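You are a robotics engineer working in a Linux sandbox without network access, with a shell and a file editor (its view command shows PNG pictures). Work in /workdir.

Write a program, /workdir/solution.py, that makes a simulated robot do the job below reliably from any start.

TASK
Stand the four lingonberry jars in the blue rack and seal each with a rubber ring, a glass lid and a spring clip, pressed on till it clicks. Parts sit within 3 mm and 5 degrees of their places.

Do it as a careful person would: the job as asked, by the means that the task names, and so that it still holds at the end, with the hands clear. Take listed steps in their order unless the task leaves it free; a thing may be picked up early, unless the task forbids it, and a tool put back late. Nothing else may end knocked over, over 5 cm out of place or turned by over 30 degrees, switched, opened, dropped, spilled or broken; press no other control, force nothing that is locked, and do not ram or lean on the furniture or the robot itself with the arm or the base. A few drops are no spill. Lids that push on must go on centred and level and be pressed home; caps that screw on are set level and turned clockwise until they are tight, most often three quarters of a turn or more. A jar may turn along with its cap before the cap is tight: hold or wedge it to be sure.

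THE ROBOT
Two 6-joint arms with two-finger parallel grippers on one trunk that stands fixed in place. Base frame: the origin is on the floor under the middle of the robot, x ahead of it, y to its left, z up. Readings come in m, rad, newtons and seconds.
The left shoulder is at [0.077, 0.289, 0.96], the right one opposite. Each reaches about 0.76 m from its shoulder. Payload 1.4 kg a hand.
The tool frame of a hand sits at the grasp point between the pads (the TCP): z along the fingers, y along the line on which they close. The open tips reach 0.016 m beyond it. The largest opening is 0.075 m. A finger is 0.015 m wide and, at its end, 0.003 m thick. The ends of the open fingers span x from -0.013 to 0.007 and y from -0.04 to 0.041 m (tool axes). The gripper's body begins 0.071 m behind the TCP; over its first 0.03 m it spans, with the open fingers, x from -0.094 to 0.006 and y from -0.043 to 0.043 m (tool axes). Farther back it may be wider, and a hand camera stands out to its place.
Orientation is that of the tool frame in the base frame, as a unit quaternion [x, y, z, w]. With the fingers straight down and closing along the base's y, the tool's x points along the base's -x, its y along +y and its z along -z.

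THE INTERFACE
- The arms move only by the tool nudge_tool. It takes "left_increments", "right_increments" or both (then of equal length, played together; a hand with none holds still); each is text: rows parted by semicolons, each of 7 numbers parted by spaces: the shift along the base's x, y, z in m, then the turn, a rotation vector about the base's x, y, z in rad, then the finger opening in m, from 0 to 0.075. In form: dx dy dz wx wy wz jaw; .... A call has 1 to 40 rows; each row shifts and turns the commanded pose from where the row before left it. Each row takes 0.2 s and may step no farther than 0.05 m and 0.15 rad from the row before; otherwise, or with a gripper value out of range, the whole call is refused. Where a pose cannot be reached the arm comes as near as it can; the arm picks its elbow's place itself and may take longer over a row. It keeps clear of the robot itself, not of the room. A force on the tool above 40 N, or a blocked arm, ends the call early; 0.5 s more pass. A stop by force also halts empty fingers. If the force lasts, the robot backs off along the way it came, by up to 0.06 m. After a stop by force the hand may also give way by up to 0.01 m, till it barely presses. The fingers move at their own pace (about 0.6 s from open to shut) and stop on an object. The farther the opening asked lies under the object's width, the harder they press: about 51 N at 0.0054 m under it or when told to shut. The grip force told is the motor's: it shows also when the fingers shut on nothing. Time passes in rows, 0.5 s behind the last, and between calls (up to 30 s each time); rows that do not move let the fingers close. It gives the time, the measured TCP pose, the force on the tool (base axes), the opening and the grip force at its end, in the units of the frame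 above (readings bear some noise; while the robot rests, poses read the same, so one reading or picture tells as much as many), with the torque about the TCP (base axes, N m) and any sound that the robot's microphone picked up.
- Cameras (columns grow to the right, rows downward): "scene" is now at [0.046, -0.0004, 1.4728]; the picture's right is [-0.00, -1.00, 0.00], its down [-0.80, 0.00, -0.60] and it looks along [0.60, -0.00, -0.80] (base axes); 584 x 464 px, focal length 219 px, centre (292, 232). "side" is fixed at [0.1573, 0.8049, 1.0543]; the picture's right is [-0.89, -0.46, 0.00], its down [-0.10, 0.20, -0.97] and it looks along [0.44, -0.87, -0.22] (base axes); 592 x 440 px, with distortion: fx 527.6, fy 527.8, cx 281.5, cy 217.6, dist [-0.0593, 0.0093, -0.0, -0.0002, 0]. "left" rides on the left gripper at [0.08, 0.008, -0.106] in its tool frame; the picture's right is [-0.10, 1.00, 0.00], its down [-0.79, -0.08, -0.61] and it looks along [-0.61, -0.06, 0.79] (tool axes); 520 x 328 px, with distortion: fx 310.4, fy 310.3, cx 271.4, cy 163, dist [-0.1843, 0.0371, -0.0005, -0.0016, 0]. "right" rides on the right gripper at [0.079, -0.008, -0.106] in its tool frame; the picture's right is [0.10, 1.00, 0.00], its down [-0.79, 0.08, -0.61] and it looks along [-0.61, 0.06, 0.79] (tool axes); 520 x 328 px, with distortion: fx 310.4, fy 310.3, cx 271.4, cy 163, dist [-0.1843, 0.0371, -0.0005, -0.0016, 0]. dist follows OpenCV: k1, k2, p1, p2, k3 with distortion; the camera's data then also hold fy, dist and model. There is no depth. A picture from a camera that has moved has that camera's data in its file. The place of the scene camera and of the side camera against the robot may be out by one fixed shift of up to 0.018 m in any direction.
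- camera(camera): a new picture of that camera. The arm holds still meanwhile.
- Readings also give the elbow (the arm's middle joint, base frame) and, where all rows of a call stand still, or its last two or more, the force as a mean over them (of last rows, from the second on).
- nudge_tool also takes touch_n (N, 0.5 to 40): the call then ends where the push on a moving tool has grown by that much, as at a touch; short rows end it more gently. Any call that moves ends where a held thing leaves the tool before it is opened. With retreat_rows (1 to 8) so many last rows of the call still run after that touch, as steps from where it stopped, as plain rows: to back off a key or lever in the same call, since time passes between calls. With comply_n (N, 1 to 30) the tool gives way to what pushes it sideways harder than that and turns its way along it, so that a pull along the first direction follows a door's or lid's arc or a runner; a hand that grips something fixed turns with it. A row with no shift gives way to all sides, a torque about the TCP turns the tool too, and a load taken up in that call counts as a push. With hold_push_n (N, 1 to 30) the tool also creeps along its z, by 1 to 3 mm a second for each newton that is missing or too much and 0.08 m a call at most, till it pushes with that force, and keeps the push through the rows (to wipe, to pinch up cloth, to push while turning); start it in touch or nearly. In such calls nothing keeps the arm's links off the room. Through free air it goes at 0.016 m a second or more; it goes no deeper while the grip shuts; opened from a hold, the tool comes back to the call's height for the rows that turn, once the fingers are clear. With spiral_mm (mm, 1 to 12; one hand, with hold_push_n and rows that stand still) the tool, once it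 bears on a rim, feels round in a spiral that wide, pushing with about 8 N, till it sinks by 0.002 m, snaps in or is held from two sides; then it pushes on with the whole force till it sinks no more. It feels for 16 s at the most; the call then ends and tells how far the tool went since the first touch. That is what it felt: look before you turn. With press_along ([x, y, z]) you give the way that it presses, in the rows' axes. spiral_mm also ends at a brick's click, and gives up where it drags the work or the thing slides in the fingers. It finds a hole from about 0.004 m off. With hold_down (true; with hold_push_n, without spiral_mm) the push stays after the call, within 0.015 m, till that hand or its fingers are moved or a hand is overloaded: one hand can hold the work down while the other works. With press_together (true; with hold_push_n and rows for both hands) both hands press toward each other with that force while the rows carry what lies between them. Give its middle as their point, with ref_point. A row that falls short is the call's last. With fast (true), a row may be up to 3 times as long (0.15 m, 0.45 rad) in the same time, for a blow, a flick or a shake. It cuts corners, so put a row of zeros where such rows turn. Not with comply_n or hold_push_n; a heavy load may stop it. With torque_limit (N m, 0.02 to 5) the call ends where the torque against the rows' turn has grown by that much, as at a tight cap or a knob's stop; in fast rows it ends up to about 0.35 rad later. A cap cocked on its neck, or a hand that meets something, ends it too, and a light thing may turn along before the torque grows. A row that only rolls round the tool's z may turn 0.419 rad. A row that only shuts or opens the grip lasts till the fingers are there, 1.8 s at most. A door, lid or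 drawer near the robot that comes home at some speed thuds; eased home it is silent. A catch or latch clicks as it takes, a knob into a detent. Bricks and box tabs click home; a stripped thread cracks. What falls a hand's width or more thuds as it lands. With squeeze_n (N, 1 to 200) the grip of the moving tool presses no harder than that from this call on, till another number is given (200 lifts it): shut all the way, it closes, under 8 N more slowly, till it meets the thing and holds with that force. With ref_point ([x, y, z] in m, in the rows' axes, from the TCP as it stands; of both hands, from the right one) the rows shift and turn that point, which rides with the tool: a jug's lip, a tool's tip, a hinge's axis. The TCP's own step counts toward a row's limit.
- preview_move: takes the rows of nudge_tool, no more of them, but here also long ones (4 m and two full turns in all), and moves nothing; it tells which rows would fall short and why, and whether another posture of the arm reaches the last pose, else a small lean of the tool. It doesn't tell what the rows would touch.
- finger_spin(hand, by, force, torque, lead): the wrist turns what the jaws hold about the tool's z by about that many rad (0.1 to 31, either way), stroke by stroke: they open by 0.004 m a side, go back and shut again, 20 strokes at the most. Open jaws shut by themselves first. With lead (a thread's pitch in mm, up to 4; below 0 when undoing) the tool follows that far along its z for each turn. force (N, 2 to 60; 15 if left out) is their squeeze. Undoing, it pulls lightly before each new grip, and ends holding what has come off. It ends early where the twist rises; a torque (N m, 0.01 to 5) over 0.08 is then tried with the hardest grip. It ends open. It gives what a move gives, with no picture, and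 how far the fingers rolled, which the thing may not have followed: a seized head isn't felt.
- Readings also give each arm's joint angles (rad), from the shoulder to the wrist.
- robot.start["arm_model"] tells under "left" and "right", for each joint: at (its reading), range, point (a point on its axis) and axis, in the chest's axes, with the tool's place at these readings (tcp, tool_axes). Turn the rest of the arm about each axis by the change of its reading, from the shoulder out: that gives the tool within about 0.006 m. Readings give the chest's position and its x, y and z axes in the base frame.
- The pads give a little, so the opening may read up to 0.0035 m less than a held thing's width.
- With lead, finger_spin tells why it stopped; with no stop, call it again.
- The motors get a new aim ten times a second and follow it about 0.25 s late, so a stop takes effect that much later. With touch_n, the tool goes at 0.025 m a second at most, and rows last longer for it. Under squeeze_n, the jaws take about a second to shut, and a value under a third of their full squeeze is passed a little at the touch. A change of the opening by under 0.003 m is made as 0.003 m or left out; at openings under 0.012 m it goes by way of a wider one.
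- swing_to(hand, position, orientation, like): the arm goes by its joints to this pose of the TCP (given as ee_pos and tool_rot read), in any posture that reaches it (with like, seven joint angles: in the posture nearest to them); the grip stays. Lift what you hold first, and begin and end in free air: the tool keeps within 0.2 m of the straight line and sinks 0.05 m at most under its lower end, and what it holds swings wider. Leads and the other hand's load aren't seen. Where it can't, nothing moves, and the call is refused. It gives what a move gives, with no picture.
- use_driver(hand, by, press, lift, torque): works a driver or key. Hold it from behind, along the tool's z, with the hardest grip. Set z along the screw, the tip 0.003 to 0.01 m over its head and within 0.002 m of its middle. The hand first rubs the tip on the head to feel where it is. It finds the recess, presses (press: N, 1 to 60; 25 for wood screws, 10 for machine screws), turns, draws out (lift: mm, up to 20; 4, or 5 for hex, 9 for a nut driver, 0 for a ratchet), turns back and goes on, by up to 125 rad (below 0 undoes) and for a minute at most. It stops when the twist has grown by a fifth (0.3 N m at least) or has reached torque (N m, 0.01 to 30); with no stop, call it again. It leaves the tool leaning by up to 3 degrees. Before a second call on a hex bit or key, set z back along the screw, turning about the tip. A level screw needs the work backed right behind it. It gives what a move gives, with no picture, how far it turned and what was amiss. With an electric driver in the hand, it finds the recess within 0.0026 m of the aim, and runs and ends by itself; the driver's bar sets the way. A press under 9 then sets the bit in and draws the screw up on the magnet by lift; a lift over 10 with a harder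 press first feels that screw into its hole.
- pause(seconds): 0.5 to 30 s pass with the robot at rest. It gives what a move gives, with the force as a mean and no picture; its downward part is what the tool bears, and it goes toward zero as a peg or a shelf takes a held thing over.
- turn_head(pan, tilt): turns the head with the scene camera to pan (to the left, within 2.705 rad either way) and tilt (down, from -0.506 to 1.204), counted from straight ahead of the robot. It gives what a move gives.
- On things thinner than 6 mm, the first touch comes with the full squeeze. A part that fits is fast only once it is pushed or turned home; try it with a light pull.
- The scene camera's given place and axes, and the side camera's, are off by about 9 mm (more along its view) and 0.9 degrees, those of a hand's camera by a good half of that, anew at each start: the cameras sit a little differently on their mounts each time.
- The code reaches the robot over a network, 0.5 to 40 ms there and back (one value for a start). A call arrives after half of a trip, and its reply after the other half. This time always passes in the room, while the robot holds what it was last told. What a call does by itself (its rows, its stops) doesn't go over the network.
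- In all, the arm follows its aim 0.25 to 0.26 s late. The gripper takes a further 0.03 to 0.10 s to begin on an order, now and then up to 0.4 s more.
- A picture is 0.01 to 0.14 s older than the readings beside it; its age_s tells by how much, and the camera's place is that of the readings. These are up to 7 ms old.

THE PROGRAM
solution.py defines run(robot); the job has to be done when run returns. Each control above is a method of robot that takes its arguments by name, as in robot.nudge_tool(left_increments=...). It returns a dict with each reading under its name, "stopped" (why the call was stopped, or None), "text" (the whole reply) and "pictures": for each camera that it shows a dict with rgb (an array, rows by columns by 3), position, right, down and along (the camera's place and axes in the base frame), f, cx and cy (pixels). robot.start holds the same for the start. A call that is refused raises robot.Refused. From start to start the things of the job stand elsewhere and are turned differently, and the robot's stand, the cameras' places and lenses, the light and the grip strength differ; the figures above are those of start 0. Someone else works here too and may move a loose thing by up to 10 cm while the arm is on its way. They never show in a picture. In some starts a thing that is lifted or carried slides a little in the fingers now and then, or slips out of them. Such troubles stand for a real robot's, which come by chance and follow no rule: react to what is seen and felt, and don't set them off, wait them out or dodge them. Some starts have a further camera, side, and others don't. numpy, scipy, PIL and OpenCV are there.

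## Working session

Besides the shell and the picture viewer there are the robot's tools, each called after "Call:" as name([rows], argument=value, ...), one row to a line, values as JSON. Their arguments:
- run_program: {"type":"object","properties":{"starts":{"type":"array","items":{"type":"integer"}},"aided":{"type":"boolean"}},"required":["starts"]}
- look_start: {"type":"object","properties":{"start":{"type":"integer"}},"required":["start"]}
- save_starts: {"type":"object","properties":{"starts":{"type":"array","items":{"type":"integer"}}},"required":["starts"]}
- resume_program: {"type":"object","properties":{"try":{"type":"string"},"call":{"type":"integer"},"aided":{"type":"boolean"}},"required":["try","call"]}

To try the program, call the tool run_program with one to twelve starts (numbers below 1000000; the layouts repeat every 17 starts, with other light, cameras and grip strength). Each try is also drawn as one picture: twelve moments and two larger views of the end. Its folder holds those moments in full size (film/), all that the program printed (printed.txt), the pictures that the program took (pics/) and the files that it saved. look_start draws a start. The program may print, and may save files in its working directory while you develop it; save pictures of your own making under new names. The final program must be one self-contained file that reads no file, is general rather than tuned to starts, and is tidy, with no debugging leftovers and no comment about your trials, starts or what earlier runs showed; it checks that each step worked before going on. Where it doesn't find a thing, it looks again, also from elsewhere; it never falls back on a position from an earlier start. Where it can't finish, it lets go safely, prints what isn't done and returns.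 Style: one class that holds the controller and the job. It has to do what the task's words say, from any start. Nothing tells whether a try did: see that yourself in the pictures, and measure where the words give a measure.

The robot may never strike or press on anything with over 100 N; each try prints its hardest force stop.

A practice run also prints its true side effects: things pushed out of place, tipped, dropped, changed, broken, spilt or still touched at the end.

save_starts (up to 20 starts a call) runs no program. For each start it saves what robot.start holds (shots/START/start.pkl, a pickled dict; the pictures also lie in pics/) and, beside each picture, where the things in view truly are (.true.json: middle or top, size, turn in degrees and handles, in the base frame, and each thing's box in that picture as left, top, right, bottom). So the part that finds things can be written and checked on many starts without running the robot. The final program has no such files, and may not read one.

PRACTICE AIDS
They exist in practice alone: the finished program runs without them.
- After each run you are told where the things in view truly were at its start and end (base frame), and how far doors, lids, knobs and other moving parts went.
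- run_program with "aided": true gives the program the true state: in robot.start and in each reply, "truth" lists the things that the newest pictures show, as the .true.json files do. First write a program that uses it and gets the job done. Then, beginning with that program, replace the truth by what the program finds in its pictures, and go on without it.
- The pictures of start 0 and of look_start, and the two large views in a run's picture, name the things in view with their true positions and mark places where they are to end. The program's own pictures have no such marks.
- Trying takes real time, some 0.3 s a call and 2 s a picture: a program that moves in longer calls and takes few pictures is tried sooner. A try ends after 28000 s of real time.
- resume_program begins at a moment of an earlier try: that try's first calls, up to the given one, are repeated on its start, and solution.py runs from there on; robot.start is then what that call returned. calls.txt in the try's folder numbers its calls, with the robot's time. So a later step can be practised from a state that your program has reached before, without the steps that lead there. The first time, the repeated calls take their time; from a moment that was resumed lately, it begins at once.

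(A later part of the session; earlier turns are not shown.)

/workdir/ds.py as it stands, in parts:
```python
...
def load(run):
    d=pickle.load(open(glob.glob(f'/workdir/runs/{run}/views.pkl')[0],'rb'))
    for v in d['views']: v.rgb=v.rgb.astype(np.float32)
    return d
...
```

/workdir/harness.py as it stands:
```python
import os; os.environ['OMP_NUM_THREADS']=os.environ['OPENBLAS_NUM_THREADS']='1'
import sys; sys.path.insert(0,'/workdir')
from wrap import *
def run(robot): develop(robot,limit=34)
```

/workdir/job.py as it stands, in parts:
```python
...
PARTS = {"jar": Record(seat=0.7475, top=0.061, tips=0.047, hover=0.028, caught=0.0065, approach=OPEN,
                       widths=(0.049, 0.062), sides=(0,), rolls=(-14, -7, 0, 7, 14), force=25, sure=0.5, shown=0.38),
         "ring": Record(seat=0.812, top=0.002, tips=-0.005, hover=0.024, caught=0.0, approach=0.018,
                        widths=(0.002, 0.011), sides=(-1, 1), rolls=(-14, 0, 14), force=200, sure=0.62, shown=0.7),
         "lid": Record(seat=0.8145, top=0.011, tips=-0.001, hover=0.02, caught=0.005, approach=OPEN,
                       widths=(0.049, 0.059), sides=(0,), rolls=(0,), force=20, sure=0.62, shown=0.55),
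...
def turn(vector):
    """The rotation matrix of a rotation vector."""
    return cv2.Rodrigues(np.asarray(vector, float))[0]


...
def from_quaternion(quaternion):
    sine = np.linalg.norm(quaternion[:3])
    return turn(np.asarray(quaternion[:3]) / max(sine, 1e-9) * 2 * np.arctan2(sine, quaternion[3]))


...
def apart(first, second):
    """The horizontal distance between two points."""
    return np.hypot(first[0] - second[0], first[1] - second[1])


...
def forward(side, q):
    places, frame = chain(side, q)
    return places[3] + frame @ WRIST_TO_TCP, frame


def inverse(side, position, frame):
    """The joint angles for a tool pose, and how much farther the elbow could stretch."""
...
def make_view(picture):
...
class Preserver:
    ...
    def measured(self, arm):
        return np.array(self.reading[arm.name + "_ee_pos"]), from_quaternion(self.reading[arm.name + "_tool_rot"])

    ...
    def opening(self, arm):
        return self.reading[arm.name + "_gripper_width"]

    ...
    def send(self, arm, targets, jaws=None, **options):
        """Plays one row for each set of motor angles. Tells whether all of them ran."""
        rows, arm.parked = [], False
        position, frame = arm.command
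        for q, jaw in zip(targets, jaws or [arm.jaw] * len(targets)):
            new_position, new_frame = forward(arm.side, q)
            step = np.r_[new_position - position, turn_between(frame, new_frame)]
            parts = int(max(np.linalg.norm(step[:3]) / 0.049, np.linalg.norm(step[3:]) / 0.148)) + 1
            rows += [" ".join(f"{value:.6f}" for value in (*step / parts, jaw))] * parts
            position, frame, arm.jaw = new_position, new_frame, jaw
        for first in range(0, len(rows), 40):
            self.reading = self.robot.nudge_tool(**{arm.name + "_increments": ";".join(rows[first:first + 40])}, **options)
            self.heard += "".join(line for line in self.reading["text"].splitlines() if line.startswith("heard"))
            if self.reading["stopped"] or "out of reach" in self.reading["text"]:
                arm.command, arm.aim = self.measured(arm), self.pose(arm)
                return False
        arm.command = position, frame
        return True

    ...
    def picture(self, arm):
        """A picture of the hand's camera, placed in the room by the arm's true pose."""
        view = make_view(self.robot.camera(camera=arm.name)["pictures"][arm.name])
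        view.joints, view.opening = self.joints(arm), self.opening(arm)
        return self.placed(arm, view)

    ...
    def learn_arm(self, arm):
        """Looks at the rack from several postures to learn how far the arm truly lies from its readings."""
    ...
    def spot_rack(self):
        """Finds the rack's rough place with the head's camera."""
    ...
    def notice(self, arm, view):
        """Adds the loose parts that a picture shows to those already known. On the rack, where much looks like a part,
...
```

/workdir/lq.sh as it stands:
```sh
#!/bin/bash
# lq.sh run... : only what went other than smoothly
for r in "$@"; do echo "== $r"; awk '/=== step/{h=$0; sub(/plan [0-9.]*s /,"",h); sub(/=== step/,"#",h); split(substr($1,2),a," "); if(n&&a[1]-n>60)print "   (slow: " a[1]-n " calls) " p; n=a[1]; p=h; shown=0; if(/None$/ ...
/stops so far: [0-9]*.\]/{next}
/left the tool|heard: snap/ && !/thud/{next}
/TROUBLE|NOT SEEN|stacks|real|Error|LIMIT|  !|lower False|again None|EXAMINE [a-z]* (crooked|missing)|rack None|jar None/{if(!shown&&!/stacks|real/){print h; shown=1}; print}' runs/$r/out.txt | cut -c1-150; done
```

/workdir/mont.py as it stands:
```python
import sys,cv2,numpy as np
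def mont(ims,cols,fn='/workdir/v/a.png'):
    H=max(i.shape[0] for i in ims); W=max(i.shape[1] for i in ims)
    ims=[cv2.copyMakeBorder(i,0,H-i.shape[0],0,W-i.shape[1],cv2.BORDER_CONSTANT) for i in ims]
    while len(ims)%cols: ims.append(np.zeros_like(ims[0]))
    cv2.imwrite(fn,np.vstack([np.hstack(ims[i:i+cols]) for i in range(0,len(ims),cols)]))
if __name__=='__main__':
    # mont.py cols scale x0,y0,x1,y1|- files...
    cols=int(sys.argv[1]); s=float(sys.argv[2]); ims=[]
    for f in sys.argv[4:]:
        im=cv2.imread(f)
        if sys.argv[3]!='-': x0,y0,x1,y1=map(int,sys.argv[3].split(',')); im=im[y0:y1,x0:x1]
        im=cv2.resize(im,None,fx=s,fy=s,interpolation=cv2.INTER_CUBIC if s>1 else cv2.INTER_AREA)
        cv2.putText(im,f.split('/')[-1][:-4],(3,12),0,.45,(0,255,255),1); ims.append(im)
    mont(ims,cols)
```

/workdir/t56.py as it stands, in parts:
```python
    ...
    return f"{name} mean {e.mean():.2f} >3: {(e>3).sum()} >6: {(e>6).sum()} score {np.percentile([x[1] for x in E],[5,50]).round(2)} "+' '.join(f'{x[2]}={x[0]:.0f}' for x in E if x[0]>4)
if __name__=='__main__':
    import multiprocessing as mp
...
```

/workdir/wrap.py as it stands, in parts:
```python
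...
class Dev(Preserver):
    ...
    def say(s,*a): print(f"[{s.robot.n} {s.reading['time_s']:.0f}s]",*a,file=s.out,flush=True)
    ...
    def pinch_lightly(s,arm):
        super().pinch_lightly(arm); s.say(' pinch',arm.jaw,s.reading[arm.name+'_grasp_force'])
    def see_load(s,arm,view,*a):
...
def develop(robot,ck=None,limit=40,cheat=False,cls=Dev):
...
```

View /workdir/runs/050_start33/film.png

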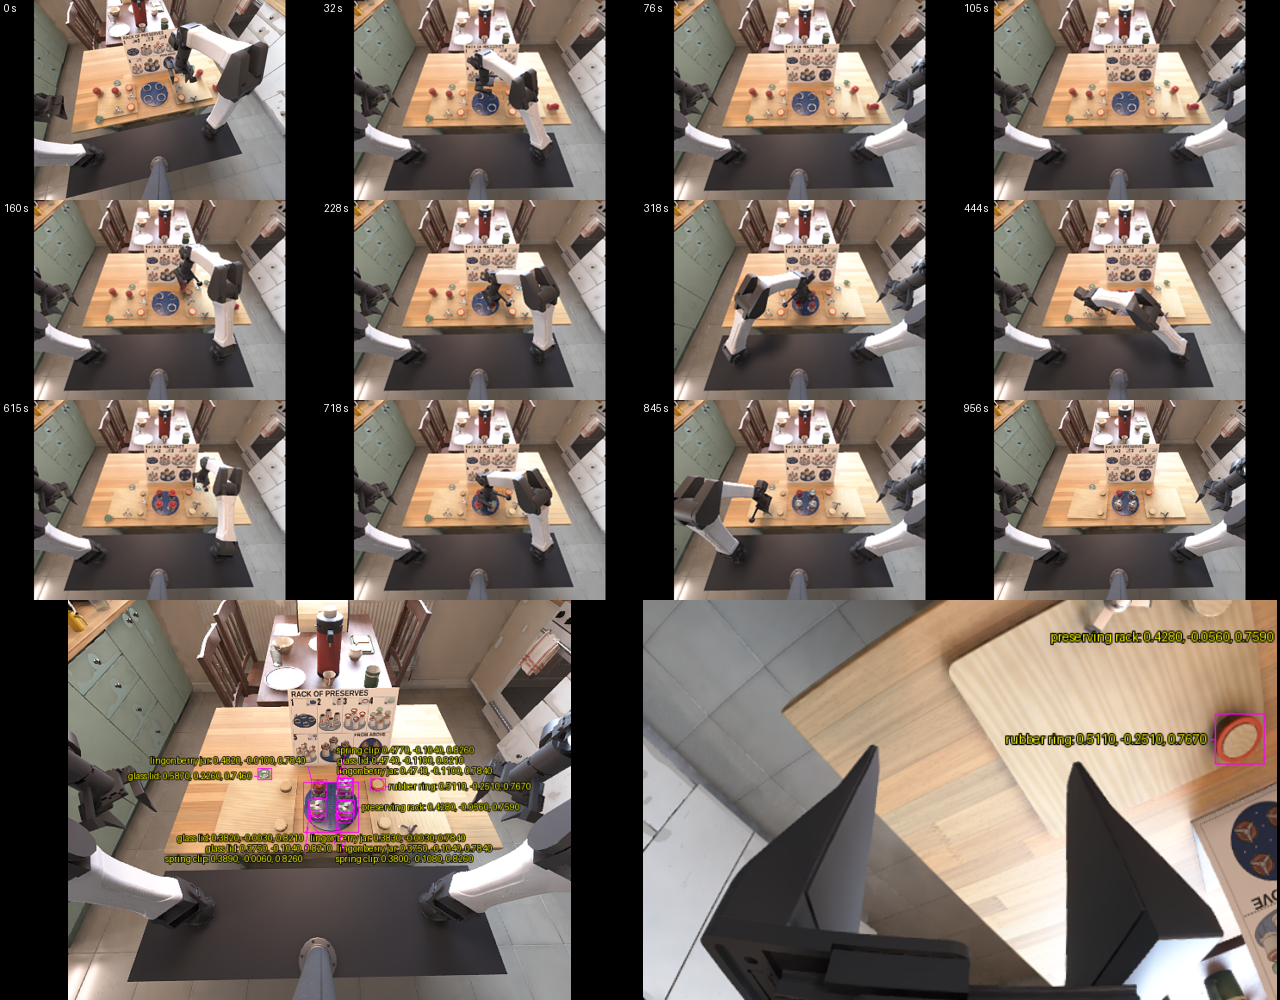

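```bash
cd /workdir && ls runs/050_start33 && ls runs/050_start33/pics | head -5 && ls runs/050_start33/pics | wc -l && head -c 1500 runs/050_start33/calls.txt; cat ds.py | head -60
```

```text
calls.txt
film
film.png
pics
printed.txt
solution.py
000_left.json
000_left.png
000_right.json
000_right.png
000_scene.json
256
1 1.9 s nudge_tool
2 4.5 s nudge_tool
3 5.6 s turn_head
4 5.6 s camera
5 9.5 s nudge_tool
6 10.2 s nudge_tool
7 10.2 s camera
8 12.8 s nudge_tool
9 13.5 s nudge_tool
10 13.6 s camera
11 17.5 s nudge_tool
12 18.2 s nudge_tool
13 18.2 s camera
14 21.1 s nudge_tool
15 21.8 s nudge_tool
16 21.8 s camera
17 25.5 s nudge_tool
18 28.9 s nudge_tool
19 29.6 s nudge_tool
20 29.6 s camera
21 32.3 s nudge_tool
22 33.0 s nudge_tool
23 33.1 s camera
24 37.0 s nudge_tool
25 37.7 s nudge_tool
26 37.7 s camera
27 40.3 s nudge_tool
28 41.1 s nudge_tool
29 41.1 s camera
30 44.0 s nudge_tool
31 44.7 s nudge_tool
32 44.7 s camera
33 50.0 s nudge_tool
34 52.7 s nudge_tool
35 53.5 s nudge_tool
36 53.5 s camera
37 58.2 s nudge_tool
38 60.1 s nudge_tool
39 60.8 s nudge_tool
40 60.8 s camera
41 66.5 s nudge_tool
42 68.7 s nudge_tool
43 69.5 s nudge_tool
44 69.5 s camera
45 75.6 s nudge_tool
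46 77.2 s nudge_tool
47 78.0 s nudge_tool
48 78.0 s camera
49 83.5 s nudge_tool
50 85.3 s nudge_tool
51 86.0 s nudge_tool
52 86.0 s camera
53 90.6 s nudge_tool
54 91.3 s nudge_tool
55 91.4 s camera
56 97.0 s nudge_tool
57 98.8 s nudge_tool
58 99.5 s nudge_tool
59 99.6 s camera
60 104.8 s nudge_tool
61 107.4 s nudge_tool
62 108.2 s nudge_tool
63 108.2 s camera
64 114.7 s nudge_tool
65 115.4 s nudge_tool
66 115.4 s camera
67 122.6 s nudge_tool
68 123.3 s nudge_tool
69 123.3 s camera
70 129.1 s nudge_tool
71 131.5 s nudge_tool
72 132.2 s nudge_tool
73 132.2 s camera
74 141.4 s nudge_tool
75 143.8 s nudge_tool
76 143.8import sys,glob; sys.path.insert(0,'/workdir')
from wrap import *
from mont import mont
def load(run):
    d=pickle.load(open(glob.glob(f'/workdir/runs/{run}/views.pkl')[0],'rb'))
    for v in d['views']: v.rgb=v.rgb.astype(np.float32)
    return d
def img(v,s=1,crop=None,sets=(),text=''):
    im=cv2.resize(v.rgb[...,::-1].astype(np.uint8),None,fx=s,fy=s,interpolation=cv2.INTER_CUBIC if s>1 else cv2.INTER_AREA)
    for uv,col in sets:
        for p in uv:
            if np.all(np.abs(p)<3000): cv2.circle(im,(int(round((p[0]+.5)*s-.5)),int(round((p[1]+.5)*s-.5))),1 if s>=2 else 0,col,-1)
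    if crop is not None:
        x0,y0,x1,y1=[int(c*s) for c in crop]; im=cv2.copyMakeBorder(im,2000,2000,2000,2000,0)[y0+2000:y1+2000,x0+2000:x1+2000].copy()
    if text: cv2.putText(im,text,(3,12),0,.42,(0,0,0),3); cv2.putText(im,text,(3,12),0,.42,(0,255,255),1)
    return im
RUNS=['031_start2','031_start5']+[f'033_start{s}' for s in(4,7,9,13,14,16)]
def world(d):
    """truth -> model world, by the rack"""
    t=[t for v in d['views'] for t in v.truth if 'rack' in t['name']][0]
    y=turn_between(np.eye(3),d['rack'].frame)[2]-t['yaw']*DEG; y=(y+np.pi/4)%(np.pi/2)-np.pi/4; R=turn(UP*y)
    return lambda c: R@(np.array(c)-flat(t['centre']))+flat(d['rack'].position)
def closeups(kind):
    for r in RUNS:
        d=load(r); W=world(d)
        for v in d['views']:
            if isinstance(v.tag,dict) and KIND[v.tag['name']]==kind: yield r,v,v.tag,W(v.tag['centre'])
def box(v,c,half):
    u=project(v,c); return (u[0]-half,u[1]-half,u[0]+half,u[1]+half)
def rect(v,o,ex,ey,half=.05,s=8):
    a=np.arange(-half*1000*s,half*1000*s)/s/1000; P=o+a[None,:,None]*ex-a[:,None,None]*ey
    im=cv2.remap(v.rgb,project(v,P).astype(np.float32),None,cv2.INTER_CUBIC); im=np.clip(im/np.percentile(im,97),0,1)**.9*255; im=im[...,::-1].astype(np.uint8).copy(); n=len(a)
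    for k in range(-int(half*100),int(half*100)+1):
        u=int(n/2+k*10*s); cv2.line(im,(u,0),(u,8),(0,0,0)); cv2.line(im,(0,u),(8,u),(0,0,0)); cv2.putText(im,str(k*10),(u-8,20),0,.35,(0,0,0)); cv2.putText(im,str(-k*10),(10,u+4),0,.35,(0,0,0))
        for j in range(-int(half*100),int(half*100)+1): cv2.circle(im,(u,int(n/2+j*10*s)),1,(255,255,0),-1)
    return im
HT={'jar':.0365,'ring':.0015,'lid':.0065,'clip':.0225}
def draw(v,f,s=1.5,half=78,text='',outline=None):
    px,_=template(v,outline or OUTLINE[f.kind],f.position,f.frame)
    return img(v,s,box(v,f.position+f.frame[:,2]*HT[f.kind],half),[(px,(255,255,0))],text)
def state(d,v,after=False):
    V=d['views']; i=[k for k,w in enumerate(V) if w is v][0]
    s=pickle.loads((V[min(i+1,len(V)-1)] if after else v).snap)
    b=Preserver.__new__(Preserver); b.things=s['things']; b.pegs=[]; b.rack=s['rack']; b.wells=s['wells']; b.arms=[changed(a,load=None) for a in d['arms']]
    arm=[a for a in b.arms if a.name==v.arm][0]; arm.load=s['load']; arm.mount=v.mount
    return b,arm,s['well']
def ckpt(run,n):
    b=Preserver.__new__(Preserver); b.__dict__.update(pickle.load(open(f'/workdir/runs/{run}/ck/{n}.pkl','rb'))); return b
```

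```bash
cd /workdir && cp harness.py solution.py
```

```text
(no output)
```

Call:
run_program(starts=[33,39], aided=true)

```text
start 33: the program ran to its end; ended at 1058 s after 632 calls; force stops 0; side effects: none; picture: runs/051_start33/film.png
truly, at the start (base frame, m): preserving rack middle [0.428, -0.056, 0.759], turned -94.0 degrees; lingonberry jar middle [0.504, 0.357, 0.786], turned 86.0 degrees; rubber ring middle [0.51, 0.13, 0.767], turned -90.0 degrees; glass lid middle [0.586, 0.226, 0.746], turned 31.0 degrees; lingonberry jar middle [0.51, -0.45, 0.786], turned -90.0 degrees; rubber ring middle [0.51, -0.25, 0.767], turned -90.0 degrees; glass lid middle [0.558, -0.341, 0.756], turned 165.0 degrees; lingonberry jar middle [0.477, 0.224, 0.786], turned -122.0 degrees; rubber ring middle [0.34, 0.13, 0.767], turned -90.0 degrees; glass lid middle [0.299, 0.357, 0.755], turned -39.0 degrees; lingonberry jar middle [0.371, -0.561, 0.768], turned 170.0 degrees; rubber ring middle [0.34, -0.25, 0.767], turned -90.0 degrees; glass lid middle [0.62, -0.433, 0.746], turned -84.0 degrees; spring clip middle [0.434, 0.114, 0.772], turned -99.0 degrees; spring clip middle [0.431, -0.247, 0.772], turned -65.0 degrees; spring clip middle [0.341, 0.223, 0.772], turned -88.0 degrees
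truly, at the end (base frame, m): preserving rack middle [0.428, -0.056, 0.759], turned -94.0 degrees; lingonberry jar middle [0.482, -0.01, 0.784], turned 41.0 degrees; rubber ring middle [0.382, -0.004, 0.813], turned -110.0 degrees; glass lid middle [0.483, -0.01, 0.821], turned -13.0 degrees; lingonberry jar middle [0.376, -0.103, 0.784], turned -38.0 degrees; rubber ring middle [0.376, -0.103, 0.813], turned -70.0 degrees; glass lid middle [0.474, -0.111, 0.821], turned -163.0 degrees; lingonberry jar middle [0.382, -0.004, 0.784], turned -153.0 degrees; rubber ring middle [0.482, -0.01, 0.813], turned -108.0 degrees; glass lid middle [0.383, -0.004, 0.821], turned -18.0 degrees; lingonberry jar middle [0.475, -0.11, 0.784], turned -146.0 degrees; rubber ring middle [0.475, -0.111, 0.813], turned -76.0 degrees; glass lid middle [0.376, -0.102, 0.821], turned -51.0 degrees; spring clip middle [0.382, -0.107, 0.826], turned -124.0 degrees; spring clip middle [0.486, -0.004, 0.826], turned -37.0 degrees; spring clip middle [0.388, -0.007, 0.826], turned -116.0 degrees

start 39: the program ran to its end; ended at 973 s after 580 calls; force stops 0; side effects: none; picture: runs/051_start39/film.png
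truly, at the start (base frame, m): preserving rack middle [0.268, -0.004, 0.759], turned -93.0 degrees; lingonberry jar middle [0.49, 0.381, 0.781], turned 136.0 degrees; rubber ring middle [0.421, 0.188, 0.767], turned -90.0 degrees; glass lid middle [0.448, 0.28, 0.756], turned -141.0 degrees; lingonberry jar middle [0.526, -0.393, 0.768], turned -97.0 degrees; rubber ring middle [0.41, -0.2, 0.767], turned -90.0 degrees; glass lid middle [0.365, -0.308, 0.756], turned 81.0 degrees; lingonberry jar middle [0.285, 0.372, 0.786], turned -179.0 degrees; rubber ring middle [0.251, 0.186, 0.767], turned -90.0 degrees; glass lid middle [0.367, 0.393, 0.756], turned -101.0 degrees; lingonberry jar middle [0.279, -0.441, 0.786], turned 178.0 degrees; rubber ring middle [0.24, -0.2, 0.767], turned -90.0 degrees; glass lid middle [0.371, -0.417, 0.756], turned 93.0 degrees; spring clip middle [0.343, 0.187, 0.772], turned -90.0 degrees; spring clip middle [0.331, -0.197, 0.772], turned -65.0 degrees; spring clip middle [0.252, 0.269, 0.772], turned 68.0 degrees
truly, at the end (base frame, m): preserving rack middle [0.269, -0.003, 0.759], turned -93.0 degrees; lingonberry jar middle [0.321, 0.044, 0.784], turned 95.0 degrees; rubber ring middle [0.222, 0.05, 0.813], turned -124.0 degrees; glass lid middle [0.322, 0.043, 0.821], turned 177.0 degrees; lingonberry jar middle [0.316, -0.055, 0.784], turned -40.0 degrees; rubber ring middle [0.216, -0.05, 0.813], turned -22.0 degrees; glass lid middle [0.222, 0.049, 0.821], turned 88.0 degrees; lingonberry jar middle [0.221, 0.049, 0.784], turned 135.0 degrees; rubber ring middle [0.322, 0.043, 0.813], turned -107.0 degrees; glass lid middle [0.315, -0.055, 0.821], turned -158.0 degrees; lingonberry jar middle [0.216, -0.05, 0.784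], turned -134.0 degrees; rubber ring middle [0.317, -0.055, 0.813], turned -103.0 degrees; glass lid middle [0.216, -0.049, 0.821], turned -172.0 degrees; spring clip middle [0.327, 0.041, 0.826], turned -113.0 degrees; spring clip middle [0.321, -0.05, 0.826], turned -42.0 degrees; spring clip middle [0.215, 0.047, 0.826], turned 107.0 degrees
```

```bash
cd /workdir && grep camera runs/050_start33/calls.txt | awk '{printf "%s(%s) ",$1,int($2)}'; echo; ls runs/050_start33/pics | grep png | tr '\n' ' ' | sed 's/.png//g; s/_left/L/g; s/_right/R/g'; cat runs/050_start33/pics/100_*.json | head -c 900; ./lq.sh 051_start33 051_start39
```

```text
4(5) 7(10) 10(13) 13(18) 16(21) 20(29) 23(33) 26(37) 29(41) 32(44) 36(53) 40(60) 44(69) 48(78) 52(86) 55(91) 59(99) 63(108) 66(115) 69(123) 73(132) 76(143) 79(149) 84(156) 87(162) 90(166) 98(180) 101(186) 104(191) 110(200) 112(204) 114(206) 115(207) 118(213) 121(217) 130(233) 134(243) 139(252) 144(259) 147(264) 152(273) 160(288) 163(294) 165(298) 170(305) 173(310) 176(315) 183(327) 187(333) 190(339) 193(345) 196(356) 209(375) 211(379) 216(385) 219(390) 222(394) 230(407) 233(415) 245(434) 248(438) 253(444) 256(449) 259(453) 267(467) 271(477) 285(501) 288(506) 300(524) 303(529) 316(551) 319(555) 324(561) 327(566) 331(572) 339(586) 343(595) 346(598) 349(605) 353(611) 358(618) 361(623) 364(628) 373(643) 376(649) 380(657) 385(664) 388(670) 391(674) 399(687) 402(692) 411(707) 414(714) 422(727) 426(736) 429(743) 432(747) 437(755) 440(761) 443(765) 450(776) 453(782) 456(786) 462(796) 465(801) 468(805) 482(828) 485(835) 487(838) 493(848) 496(853) 499(857) 512(876) 516(886) 519(890) 522(893) 527(902) 529(905) 535(915) 538(920) 541(924) 555(944) 558(948) 561(952) 
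000L 000R 000_scene 000_side 005_scene 008L 012L 016L 019L 024R 028R 032R 035R 039R 044L 049R 054L 059R 064L 068L 073R 078L 082L 086L 091R 095R 099R 104R 108R 111R 121R 124R 128R 134R 137R 139R 140R 143R 147R 157R 162L 167L 173L 176L 182L 191L 194L 196L 202L 205L 208L 216L 220R 224R 227R 230R 244R 247R 252R 255R 258R 267R 270R 283R 286R 292R 295R 298R 306R 311L 326L 329L 342L 345L 358L 362L 367L 370L 374L 383L 387R 390R 393R 397R 403R 406R 409R 418R 422R 426R 431R 434R 437R 446R 449R 458R 461R 470R 474L 477L 480L 485L 489L 492L 499L 502L 505L 511L 515L 518L 532L 535L 537L 544L 547L 550L 563L 567R 571R 574R 579R 581R 587R 590R 593R 608R 611R 614R == 051_start33
[248 412s] # 7 ring known 2 right [ 0.497 -0.257  0.766] tilt 2.5 cost 0.0 lean 10 yaw 6 side -1
[286 473s]  EXAMINE ring crooked tilt 9.5 0.96 (0.8 -2.6 2.5) truth (0.818, 10, '(-1.0 -2.0)')
   (slow: 80 calls) [297 492s] # 8 ring known 1 left [0.504 0.13  0.766] tilt 1.6 cost 0.0 lean 10 yaw -21 side 1
[460 766s] # 12 lid known 1 right [ 0.598 -0.435  0.746] tilt 8.1 cost 1.3 lean 30 yaw 1 side 0
[487 813s]  EXAMINE lid crooked tilt 0.6 0.74 (7.8 3.4 1.5) truth (0.825, 9, '(6.0 5.0)')
[632 1058s] stacks [4, 4, 4, 4]
[632 1058s] real 1428
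== 051_start39
[106 182s] # 3 jar known 2 left [0.481 0.384 0.739] tilt 15.4 cost 1.7 lean 25 yaw -4 side 0
[126 218s]  rack None
[158 274s] # 5 ring known 4 left [0.41  0.194 0.766] tilt 3.3 cost 0.5 lean 5 yaw -62 side 1
[197 336s]  EXAMINE ring crooked tilt 7.7 0.93 (3.1 2.5 4.1) truth (0.817, 9, '(0.0 1.0)')
[208 355s] # 6 ring known 3 right [0.245 0.189 0.766] tilt 3.1 cost 0.1 lean 15 yaw 69 side 1
[250 428s]  EXAMINE ring crooked tilt 9.0 0.90 (4.1 2.9 4.6) truth (0.818, 9, '(-1.0 -1.0)')
[346 588s] # 9 lid known 4 right [ 0.356 -0.309  0.737] tilt 2.8 cost 1.2 lean 10 yaw -2 side 0
[371 631s]  jar None
[580 973s] stacks [4, 4, 4, 4]
[580 973s] real 1370cat: 'runs/050_start33/pics/100_*.json': No such file or directory
```

```bash
cd /workdir && cat > pv.py <<'E'
import sys,glob,cv2,numpy as np,os
run,cols,sc,rng=sys.argv[1],int(sys.argv[2]),float(sys.argv[3]),sys.argv[4]
a,b=map(int,rng.split('-'))
F=[f for f in sorted(glob.glob(f'runs/{run}/pics/*.png')) if a<=int(os.path.basename(f)[:3])<=b and ('left' in f or 'right' in f)]
I=[]
for f in F:
    im=cv2.resize(cv2.imread(f),None,fx=sc,fy=sc,interpolation=cv2.INTER_AREA); t=os.path.basename(f)[:5]
    cv2.putText(im,t,(3,12),0,.42,(0,0,0),3); cv2.putText(im,t,(3,12),0,.42,(0,255,255),1); I.append(im)
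I+=[I[0]*0]*(-len(I)%cols)
cv2.imwrite('v/a.png',np.vstack([np.hstack(I[i:i+cols]) for i in range(0,len(I),cols)]))
E
python3 pv.py 050_start33 6 0.42 196-390
```

```text
(no output)
```

View /workdir/v/a.png

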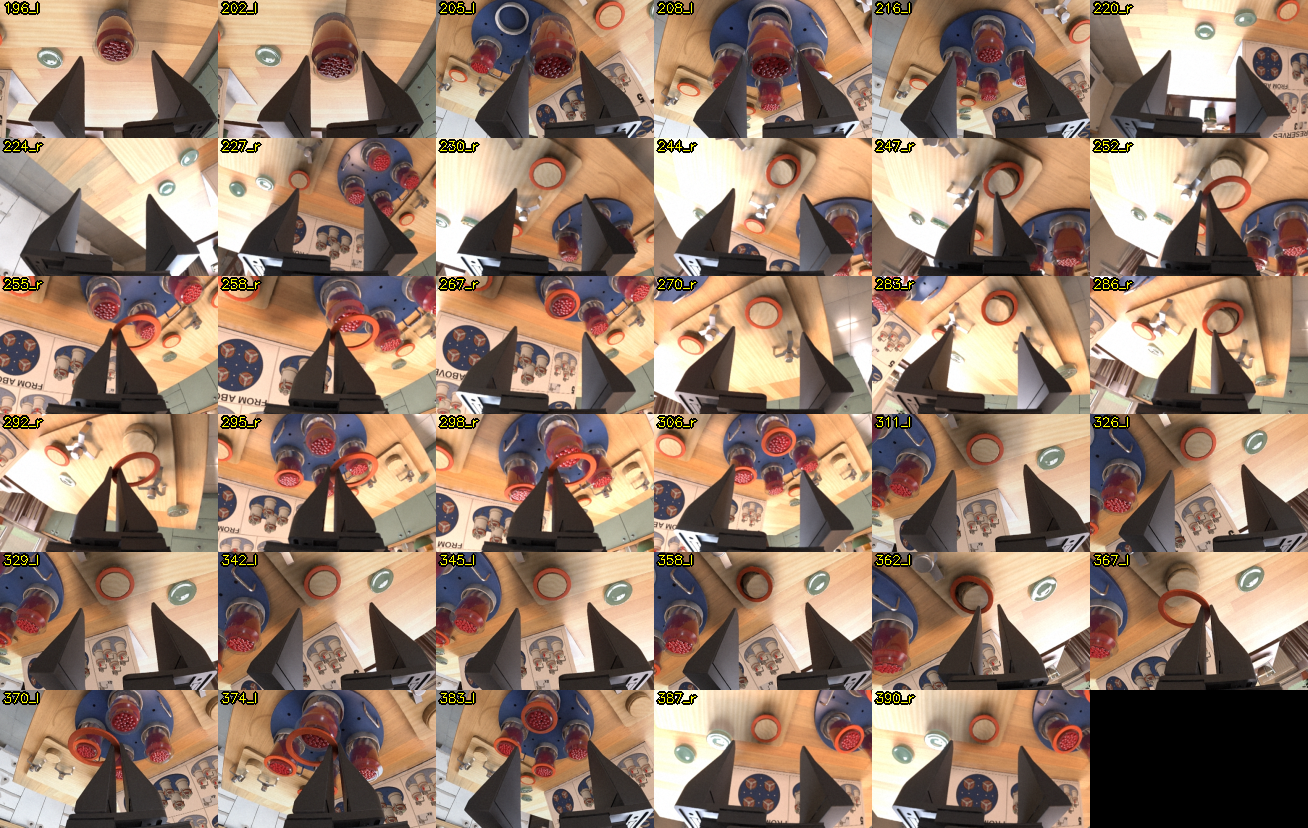

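```bash
cd /workdir && cat runs/050_start33/pics/387_right.json; echo; sed -n 140,290p src/a_base.py
```

```text
{"position": [0.404, -0.2685, 0.9929], "right": [-0.2287, 0.973, -0.0316], "down": [0.7533, 0.1974, 0.6273], "along": [0.6166, 0.1197, -0.7781], "f": 310.4, "cx": 271.4, "cy": 163.0, "fy": 310.3, "dist": [-0.1843, 0.0371, -0.0005, -0.0016, 0], "model": "radial", "age_s": 0.022}
        weights = 1 / (scale ** 2 + errors ** 2)
        normal = slopes.T @ (slopes * weights[:, None]) + np.eye(len(x))
        x = x - spread * np.linalg.solve(normal, slopes.T @ (weights * errors) + x / spread)
    return x


# ---------------------------------------------------------------- kinematics (side: +1 left, -1 right)

def shoulder(side):
    return np.array([0.06, 0.3 * side, 0.96])


def bearing(side, point):
    offset = point - shoulder(side)
    return np.arctan2(offset[1], offset[0])


def chain(side, q):
    """The places of shoulder, elbow, wrist and hand, and the tool's orientation."""
    slope = q[1] + q[2] - np.pi / 2
    pitch = slope + q[3] - np.pi / 2
    swing = turn(UP * -side * q[0])
    links = [(0.02, 0, 0), (UPPER_ARM * np.sin(q[1]), 0, UPPER_ARM * np.cos(q[1])),
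             (FOREARM * np.cos(FOREARM_BEND - slope), 0, FOREARM * np.sin(FOREARM_BEND - slope)),
             (-WRIST * np.sin(pitch), 0, -WRIST * np.cos(pitch))]
    frame = swing @ turn(Y * pitch) @ turn(X * side * (q[4] - np.pi / 2)) @ turn(UP * side * q[5]) @ FINGERS_DOWN
    return shoulder(side) + np.cumsum(links, 0) @ swing.T, frame


def forward(side, q):
    places, frame = chain(side, q)
    return places[3] + frame @ WRIST_TO_TCP, frame


def inverse(side, position, frame):
    """The joint angles for a tool pose, and how much farther the elbow could stretch."""
    hand = position - frame @ WRIST_TO_TCP - shoulder(side)
    swing = np.arctan2(hand[1], hand[0])
    local = turn(UP * -swing) @ frame @ FINGERS_DOWN
    pitch = np.arctan2(local[0, 2], local[2, 2])
    out = np.hypot(hand[0], hand[1]) + WRIST * np.sin(pitch) - 0.02
    high = hand[2] + WRIST * np.cos(pitch)
    span = np.hypot(out, high)
    cosine = (span ** 2 + UPPER_ARM ** 2 - FOREARM ** 2) / (2 * span * UPPER_ARM)
    upper = np.arctan2(high, out) + np.arccos(np.clip(cosine, -1, 1))
    slope = FOREARM_BEND - np.arctan2(high - UPPER_ARM * np.sin(upper), out - UPPER_ARM * np.cos(upper))
    q = [-side * swing, np.pi / 2 - upper, slope + upper, np.pi / 2 + pitch - slope,
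         np.pi / 2 - side * np.arcsin(np.clip(local[1, 2], -1, 1)), side * np.arctan2(local[1, 0], local[1, 1])]
    return np.array(q), UPPER_ARM + FOREARM - span


def weight_torques(side, q):
    """Roughly what each joint bears of the arm's own weight, in units of 10 N m."""
    places, frame = chain(side, q)
    swing = turn(UP * -side * q[0])
    pitch = q[1] + q[2] + q[3] - np.pi
    axes = np.array([UP, swing[:, 1], swing[:, 1], swing[:, 1], side * swing @ turn(Y * pitch)[:, 0], -side * frame[:, 2]])
    centres = np.array([places[:2].mean(0), places[1:3].mean(0), places[3], places[3] + 0.06 * frame[:, 2]])
    borne = np.array([1.3, 1.0, 0.45, 0.9]) * (np.arange(6)[:, None] <= np.array([1, 2, 3, 5]))
    levers = borne @ centres - borne.sum(1)[:, None] * places[[0, 0, 1, 2, 3, 3]]
    return 0.981 * (levers[:, 0] * axes[:, 1] - levers[:, 1] * axes[:, 0])


def joint_errors(side, q, flaws):
    """How far the links lie from the motors' readings. flaws: six offsets, six compliances, the base's shift."""
    return flaws[:6] + flaws[6:12] * weight_torques(side, q)


def true_pose(side, q, flaws):
    position, frame = forward(side, q + joint_errors(side, q, flaws))
    return position + flaws[12:], frame


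def pad_moves(side, q):
    """How the middle of the pads moves with each joint."""
    places = [position + frame @ PAD for position, frame in (forward(side, q + step) for step in 1e-4 * np.eye(7, 6))]
    return (np.array(places[:6]) - places[6]) / 1e-4


def dither(side, q):
    """A joint step that breaks every joint's friction while the pads nearly stay where they are."""
    moves = pad_moves(side, q)
    step = DEAD_BAND.copy()
    step[1] += 0.035 * max(np.linalg.norm(moves[0]) - 0.3, 0)
    step[4] *= -np.sign(moves[0] @ moves[4])
    step[3] *= -np.sign(moves[3] @ (step[1:3] @ moves[1:3]))
    return step


# ---------------------------------------------------------------- pictures

def make_view(picture):
    return Record(rgb=np.asarray(picture["rgb"], np.float32), origin=np.array(picture["position"], float),
                  axes=np.array([picture["right"], picture["down"], picture["along"]], float).T,
                  focal=np.array([picture["f"], picture.get("fy", picture["f"])]),
                  centre=np.array([picture["cx"], picture["cy"]], float),
                  lens=np.array(picture.get("dist", np.zeros(5)), float),
                  hidden=np.zeros(np.shape(picture["rgb"])[:2], np.uint8))


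def changed(record, **fields):
    return Record(**{**vars(record), **fields})


def project(view, points):
    local = (points - view.origin) @ view.axes
    x, y = np.moveaxis(local[..., :2] / np.maximum(local[..., 2:], 0.01), -1, 0)
    k1, k2, p1, p2, k3 = view.lens
    r2 = np.minimum(x * x + y * y, 2.5)
    radial = 1 + r2 * (k1 + r2 * (k2 + r2 * k3))
    bent = [x * radial + 2 * p1 * x * y + p2 * (r2 + 2 * x * x), y * radial + p1 * (r2 + 2 * y * y) + 2 * p2 * x * y]
    return np.stack(bent, -1) * view.focal + view.centre


def on_level(view, pixels, height):
    """Where the rays through these pixels meet a horizontal plane."""
    pixels = np.asarray(pixels, float)
    plain = cv2.undistortPointsIter(((pixels - view.centre) / view.focal).reshape(-1, 1, 2), np.eye(3), view.lens,
                                    None, None, (cv2.TERM_CRITERIA_COUNT, 20, 0)).reshape(pixels.shape)
    rays = np.concatenate([plain, np.ones_like(plain[..., :1])], -1) @ view.axes.T
    return view.origin + rays * (height - view.origin[2]) / np.minimum(rays[..., 2:], -0.01)


def sample(image, pixels):
    grid = np.clip(pixels, -9, 9999).reshape(-1, pixels.shape[-2], 2).astype(np.float32)
    values = cv2.remap(image, grid, None, cv2.INTER_LINEAR, borderMode=cv2.BORDER_REPLICATE)
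    return values.reshape(pixels.shape[:-1] + image.shape[2:])


def in_sight(view, pixels):
    rows, columns = view.hidden.shape
    inside = (pixels.min(-1) > 3) & (pixels[..., 0] < columns - 4) & (pixels[..., 1] < rows - 4)
    return inside & (sample(view.hidden, pixels) == 0)


def paint(mask, view, points):
    """Fills the outline of a convex body."""
    pixels = np.clip(project(view, points), -4000, 4000).round().astype(np.int32)
    cv2.fillConvexPoly(mask, cv2.convexHull(pixels), 255)


def find_edges(view, pixels, normals, reach, tone):
    """Looks along each normal for the place where `tone` falls most (without one: where the colour changes most).
    Gives how far along it lies, and how strong it is."""
    steps = np.arange(-reach - 4, reach + 4.1, 0.5)
    across = normals[:, ::-1] * (-1, 1)
    lines = pixels[:, None] + normals[:, None] * steps[:, None]
    colours = sum(sample(view.rgb, lines + across[:, None] * shift) for shift in (-1, 0, 1)) / 3
    if tone is None:
        levels = np.log(colours + 15)
        falls = np.linalg.norm(levels[:, 5:-11] - levels[:, 11:-5], axis=2)
```

```bash
cd /workdir && cat > rp.py <<'E'
"""offline replay of an unaided try from its pictures: rp.py RUN"""
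import sys,glob,json,os; os.environ['OMP_NUM_THREADS']=os.environ['OPENBLAS_NUM_THREADS']='1'
sys.path.insert(0,'/workdir')
from wrap import *
from scipy.spatial.transform import Rotation as Ro
MOUNT={'left':(np.array([.08,.008,-.106]),np.array([[-.10,1,0],[-.79,-.08,-.61],[-.61,-.06,.79]]).T),'right':(np.array([.079,-.008,-.106]),np.array([[.10,1,0],[-.79,.08,-.61],[-.61,.06,.79]]).T)}
def pic(f):
    d=json.load(open(f[:-4]+'.json')); d['rgb']=cv2.imread(f)[...,::-1]; return d
class Fake:
    class Refused(Exception): pass
    def __init__(s,run,start):
        s.F=[f for f in sorted(glob.glob(f'/workdir/runs/{run}/pics/*.png')) if not os.path.basename(f).startswith('000')]
        s.start=pickle.load(open(f'/workdir/shots/{start}/start.pkl','rb')); s.r=dict(s.start,text='',stopped=None); s.mount={}; s.cmd={}; s.b=None
        for n in('left','right'):
            p,f=np.array(s.start[n+'_ee_pos']),from_quaternion(s.start[n+'_tool_rot']); v=make_view(s.start['pictures'][n]); s.mount[n]=(v.origin-p)@f,f.T@v.axes; s.cmd[n]=p,f
    def put(s,n,p,f): s.r[n+'_ee_pos']=list(p); s.r[n+'_tool_rot']=list(Ro.from_matrix(f).as_quat())
    def turn_head(s,**k): return s.r
    def nudge_tool(s,**k):
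        n='left' if 'left_increments' in k else 'right'; p,f=s.cmd[n]
        for row in k[n+'_increments'].split(';'):
            x=np.array(row.split(),float); p,f=p+x[:3],turn(x[3:6])@f
        s.cmd[n]=p,f; arm=s.b.arms[n=='right']; s.put(n,*forward(arm.side,inverse(arm.side,p,f)[0]-arm.bias))
        s.r[n+'_gripper_width']=x[6] if x[6]>0 else np.mean(PARTS[s.b.stage].widths); s.r[n+'_grasp_force']=3; s.r['text']='heard: snap' if s.b.stage=='clip' and arm.load else ''
        return s.r
    def camera(s,camera):
        if not s.F: raise KeyboardInterrupt
        f=s.F.pop(0); s.name=os.path.basename(f)[:3]; s.r['time_s']=int(s.name)
        if camera not in f: s.b.say('DIVERGED',f); raise KeyboardInterrupt
        d=pic(f)
        if camera!='scene':
            v=make_view(d); u,_,w=np.linalg.svd(v.axes@s.mount[camera][1].T); fr=u@w; p=v.origin-fr@s.mount[camera][0]
            off=np.linalg.norm(p-s.r[camera+'_ee_pos'])
            if off>.025: s.b.say('  off path',s.name,round(off,3))
            s.put(camera,p,fr)
        return dict(s.r,pictures={camera:d})
if __name__=='__main__':
    run=sys.argv[1]; R=Fake(run,int(run.split('start')[1])); os.chdir(f'/workdir/runs/{run}')
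    class D(Dev):
        def __init__(s,r,ck): super().__init__(r,ck); R.b=s
    develop(R,cls=D)
E
ls shots | tr '\n' ' '
```

```text
0 1 10 11 12 13 14 15 16 2 3 4 5 6 7 8 9 
```

Call:
save_starts(starts=[33])

```text
shots/33: start.pkl, pics/000_scene.true.json, pics/000_right.true.json, pics/000_left.true.json, pics/000_side.true.json
```

```bash
cd /workdir && time python3 rp.py 050_start33; grep -v "load\|in err\| jar \|rack (" runs/050_start33/out.txt | cut -c1-170 | head -70
```

```text
[1 0s]   ! left ['']
[2 0s]   ! right ['']
[5 5s]   ! left ['']
[6 5s]   ! left ['']
[8 8s]   ! left ['']
[9 8s]   ! left ['']
[11 12s]   ! left ['']
[12 12s]   ! left ['']
[14 16s]   ! left ['']
[15 16s]   ! left ['']
[17 19s]   ! left ['']
[18 19s]   ! right ['']
[19 19s]   ! right ['']
[21 24s]   ! right ['']
[22 24s]   ! right ['']
[24 28s]   ! right ['']
[25 28s]   ! right ['']
[27 32s]   ! right ['']
[28 32s]   ! right ['']
[30 35s]   ! right ['']
[31 35s]   ! right ['']
[32 39s]  survey {'jar': 1, 'ring': 1, 'lid': 0, 'clip': 1}
[33 39s]   ! right ['']
[34 39s]   ! left ['']
[35 39s]   ! left ['']
[36 44s]  survey {'jar': 2, 'ring': 2, 'lid': 1, 'clip': 2}
[37 44s]   ! left ['']
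[38 44s]   ! right ['']
[39 44s]   ! right ['']
[40 49s]  survey {'jar': 3, 'ring': 3, 'lid': 3, 'clip': 2}
[41 49s]   ! right ['']
[42 49s]   ! left ['']
[43 49s]   ! left ['']
[44 54s]  survey {'jar': 4, 'ring': 4, 'lid': 3, 'clip': 2}
[45 54s]   ! left ['']
[46 54s]   ! right ['']
[47 54s]   ! right ['']
[48 59s]  survey {'jar': 4, 'ring': 4, 'lid': 3, 'clip': 3}
[49 59s]   ! right ['']
[50 59s]   ! left ['']
[51 59s]   ! left ['']
[52 64s]  survey {'jar': 4, 'ring': 4, 'lid': 4, 'clip': 4}
[53 64s]   ! left ['']
[54 64s]   ! left ['']
[54 68s]   off path 068 0.233
[55 68s]  NOT SEEN [0.5012 0.3554 0.7479] tilt 1.2 score 0.75 None
[56 68s]   ! left ['']
[57 68s]   ! left ['']
[57 73s] DIVERGED /workdir/runs/050_start33/pics/073_right.png
[57 73s] LIMIT
[57 73s] stacks [0, 0, 0, 0]
[57 73s] real 25
real	0m25.857s
user	0m25.415s
sys	0m0.266s
```

```bash
cd /workdir && sed -i "s/s.r=dict(s.start,text='',stopped=None)/s.r=dict(s.start,text='time',stopped=None)/; s/and arm.load else ''/and arm.load else 'time'/" rp.py && cat > t57.py <<'E'
from rp import *
run='050_start33'; R=Fake(run,33); os.chdir('/tmp')
b=Dev(R); R.b=b; b.limit=40; b.cheat=False
b.spot_rack()
for arm in b.arms: b.learn_arm(arm)
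print(b.rack.position,[a.flaws.round(3) for a in b.arms])
keep=[f for f in R.F if int(os.path.basename(f)[:3]) in (39,44,49,54,59,64,68,73,78,82,86,91,220,224,227)]
R.F=keep
while R.F:
    arm=b.arms['right' in R.F[0]]; n=R.F[0][-13:]
    v=b.picture(arm); b.notice(arm,v)
    print(n,{k:sum(t.kind==k for t in b.things) for k in PARTS},[(t.kind,t.position.round(3).tolist(),round(float(t.score),2)) for t in b.things if apart(t.position,(.5,-.25))<.12])
print([(t.kind,t.position.round(3).tolist(),round(float(t.score),2)) for t in b.things]); print(b.pegs)
pickle.dump({k:v for k,v in vars(b).items() if k not in('out','views','robot')},open('/tmp/b33.pkl','wb'))
E
python3 t57.py
```

```text
[ 0.4271 -0.0565  0.746 ] [array([ 0.005, -0.004,  0.003, -0.018,  0.015,  0.019,  0.   ,  0.006,  0.009,  0.018, -0.005,  0.   , -0.001, -0.001,  0.002]), array([-0.025,  0.01 ,  0.003,  0.005, -0.043, -0.002,  0.   ,  0.001,  0.012,  0.017, -0.   ,  0.   ,  0.001,  0.001,  0.003])]
039_right.png {'jar': 1, 'ring': 1, 'lid': 0, 'clip': 1} []
/044_left.png {'jar': 2, 'ring': 2, 'lid': 1, 'clip': 2} []
049_right.png {'jar': 3, 'ring': 3, 'lid': 3, 'clip': 2} [('ring', [0.495, -0.257, 0.766], 0.98), ('lid', [0.541, -0.347, 0.747], 0.85)]
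/054_left.png {'jar': 4, 'ring': 4, 'lid': 3, 'clip': 2} [('ring', [0.495, -0.257, 0.766], 0.98), ('lid', [0.541, -0.347, 0.747], 0.85)]
059_right.png {'jar': 4, 'ring': 4, 'lid': 3, 'clip': 3} [('ring', [0.495, -0.257, 0.766], 0.98), ('lid', [0.541, -0.347, 0.747], 0.85), ('clip', [0.412, -0.249, 0.744], 0.73)]
/064_left.png {'jar': 4, 'ring': 4, 'lid': 4, 'clip': 4} [('ring', [0.495, -0.257, 0.766], 0.98), ('lid', [0.541, -0.347, 0.747], 0.85), ('clip', [0.412, -0.249, 0.744], 0.73)]
/068_left.png {'jar': 4, 'ring': 4, 'lid': 4, 'clip': 4} [('ring', [0.495, -0.257, 0.766], 0.98), ('lid', [0.541, -0.347, 0.747], 0.85), ('clip', [0.412, -0.249, 0.744], 0.73)]
073_right.png {'jar': 4, 'ring': 4, 'lid': 4, 'clip': 4} [('ring', [0.495, -0.257, 0.766], 0.98), ('lid', [0.541, -0.347, 0.747], 0.85), ('clip', [0.412, -0.249, 0.744], 0.73)]
/078_left.png {'jar': 4, 'ring': 4, 'lid': 4, 'clip': 4} [('ring', [0.495, -0.257, 0.766], 0.98), ('lid', [0.541, -0.347, 0.747], 0.85), ('clip', [0.412, -0.249, 0.744], 0.73)]
/082_left.png {'jar': 4, 'ring': 4, 'lid': 4, 'clip': 4} [('ring', [0.495, -0.257, 0.766], 0.98), ('lid', [0.541, -0.347, 0.747], 0.85), ('clip', [0.412, -0.249, 0.744], 0.73)]
/086_left.png {'jar': 4, 'ring': 4, 'lid': 4, 'clip': 4} [('ring', [0.495, -0.257, 0.766], 0.98), ('lid', [0.541, -0.347, 0.747], 0.85), ('clip', [0.412, -0.249, 0.744], 0.73)]
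091_right.png {'jar': 4, 'ring': 4, 'lid': 4, 'clip': 4} [('ring', [0.495, -0.257, 0.766], 0.98), ('lid', [0.541, -0.347, 0.747], 0.85), ('clip', [0.412, -0.249, 0.744], 0.73)]
220_right.png {'jar': 4, 'ring': 4, 'lid': 4, 'clip': 4} [('ring', [0.495, -0.257, 0.766], 0.98), ('clip', [0.412, -0.249, 0.744], 0.73), ('lid', [0.55, -0.346, 0.743], 0.88)]
224_right.png {'jar': 4, 'ring': 4, 'lid': 4, 'clip': 4} [('ring', [0.495, -0.257, 0.766], 0.98), ('clip', [0.412, -0.249, 0.744], 0.73), ('lid', [0.55, -0.346, 0.743], 0.88)]
227_right.png {'jar': 4, 'ring': 4, 'lid': 4, 'clip': 4} [('ring', [0.495, -0.257, 0.766], 0.98), ('clip', [0.412, -0.249, 0.744], 0.73), ('lid', [0.55, -0.346, 0.743], 0.88)]
[('clip', [0.302, -0.341, 0.745], 0.61), ('ring', [0.333, 0.134, 0.766], 0.98), ('jar', [0.471, 0.226, 0.747], 0.77), ('clip', [0.328, 0.227, 0.749], 0.71), ('ring', [0.495, -0.257, 0.766], 0.98), ('jar', [0.5, -0.453, 0.743], 0.75), ('ring', [0.327, -0.25, 0.766], 0.98), ('clip', [0.412, -0.249, 0.744], 0.73), ('lid', [0.296, 0.36, 0.741], 0.95), ('clip', [0.421, 0.115, 0.749], 0.75), ('ring', [0.506, 0.132, 0.766], 0.98), ('lid', [0.584, 0.225, 0.735], 0.86), ('jar', [0.497, 0.354, 0.748], 0.77), ('jar', [0.365, -0.527, 0.765], 0.79), ('lid', [0.55, -0.346, 0.743], 0.88), ('lid', [0.608, -0.44, 0.735], 0.94)]
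[array([0.3325, 0.1348, 0.766 ]), array([ 0.4946, -0.2573,  0.766 ]), array([ 0.3259, -0.2504,  0.766 ]), array([0.5051, 0.1325, 0.766 ])]
```

```bash
cd /workdir && grep -E "survey|===" runs/051_start33/out.txt | head -20 | cut -c1-150; python3 - <<'E'
from ds import *
d=load('051_start33'); v=d['views'][10]; import glob
F=[f for f in sorted(glob.glob('runs/051_start33/pics/*.png')) if '000_' not in f and 'scene' not in f]
im=cv2.imread(F[10])[...,::-1]; print(F[10],np.abs(im-v.rgb).max())
print(d['rack'].position,[a.flaws.round(3) for a in d['arms']])
E
python3 pv.py 050_start33 5 0.5 39-111
```

```text
[32 45s]  survey {'jar': 2, 'ring': 1, 'lid': 0, 'clip': 1}
[36 54s]  survey {'jar': 3, 'ring': 2, 'lid': 1, 'clip': 2}
[40 61s]  survey {'jar': 3, 'ring': 3, 'lid': 3, 'clip': 3}
[44 71s]  survey {'jar': 4, 'ring': 4, 'lid': 3, 'clip': 4}
[47 77s]  survey {'jar': 4, 'ring': 4, 'lid': 4, 'clip': 4}
[47 77s] === step 1 jar known 4 plan 1.4s left [0.496 0.359 0.748] tilt 0.9 cost 0.4 lean 15 yaw 8 side 0
[74 128s] === step 2 jar known 3 plan 1.2s left [0.472 0.226 0.745] tilt 2.0 cost 0.3 lean 10 yaw -10 side 0
[98 168s] === step 3 jar known 2 plan 0.8s right [ 0.361 -0.53   0.767] tilt 86.1 cost 0.3 lean 10 yaw 0 side 0
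[130 223s] === step 4 jar known 1 plan 0.2s right [ 0.501 -0.454  0.743] tilt 2.0 cost 0.3 lean 10 yaw -19 side 0
[154 262s] === step 5 ring known 4 plan 2.5s right [0.333 0.135 0.766] tilt 3.2 cost 0.1 lean 15 yaw 58 side -1
[196 329s] === step 6 ring known 3 plan 1.9s right [ 0.33  -0.258  0.766] tilt 3.1 cost 0.0 lean 10 yaw 9 side -1
[248 412s] === step 7 ring known 2 plan 1.2s right [ 0.497 -0.257  0.766] tilt 2.5 cost 0.0 lean 10 yaw 6 side -1
[297 492s] === step 8 ring known 1 plan 0.7s left [0.504 0.13  0.766] tilt 1.6 cost 0.0 lean 10 yaw -21 side 1
[377 622s] === step 9 lid known 4 plan 1.1s left [0.577 0.228 0.738] tilt 9.5 cost 1.4 lean 25 yaw 7 side 0
[404 667s] === step 10 lid known 3 plan 0.8s left [0.295 0.362 0.743] tilt 16.1 cost 1.8 lean -5 yaw 60 side 0
[435 724s] === step 11 lid known 2 plan 0.5s right [ 0.542 -0.347  0.748] tilt 23.3 cost 2.8 lean 35 yaw -6 side 0
[460 766s] === step 12 lid known 1 plan 0.2s right [ 0.598 -0.435  0.746] tilt 8.1 cost 1.3 lean 30 yaw 1 side 0
[499 834s] === step 13 clip known 4 plan 1.0s right [ 0.416 -0.254  0.743] tilt 2.5 cost 0.1 lean 15 yaw 7 side 0
[533 892s] === step 14 clip known 3 plan 0.7s right [ 0.303 -0.342  0.745] tilt 10.0 cost 0.4 lean 5 yaw -55 side 0
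[564 943s] === step 15 clip known 2 plan 0.4s left [0.422 0.115 0.747] tilt 1.7 cost 0.1 lean 15 yaw -27 side 0
runs/051_start33/pics/049_right.png 0.0
[ 0.4267 -0.0547  0.746 ] [array([ 0.004, -0.002,  0.001, -0.015,  0.017,  0.018,  0.   ,  0.005,  0.006,  0.017, -0.006,  0.   , -0.001, -0.001,  0.002]), array([-0.024,  0.016, -0.   ,  0.006, -0.042, -0.   ,  0.   , -0.004,  0.01 ,  0.023,  0.   ,  0.   ,  0.001,  0.001,  0.003])]
```

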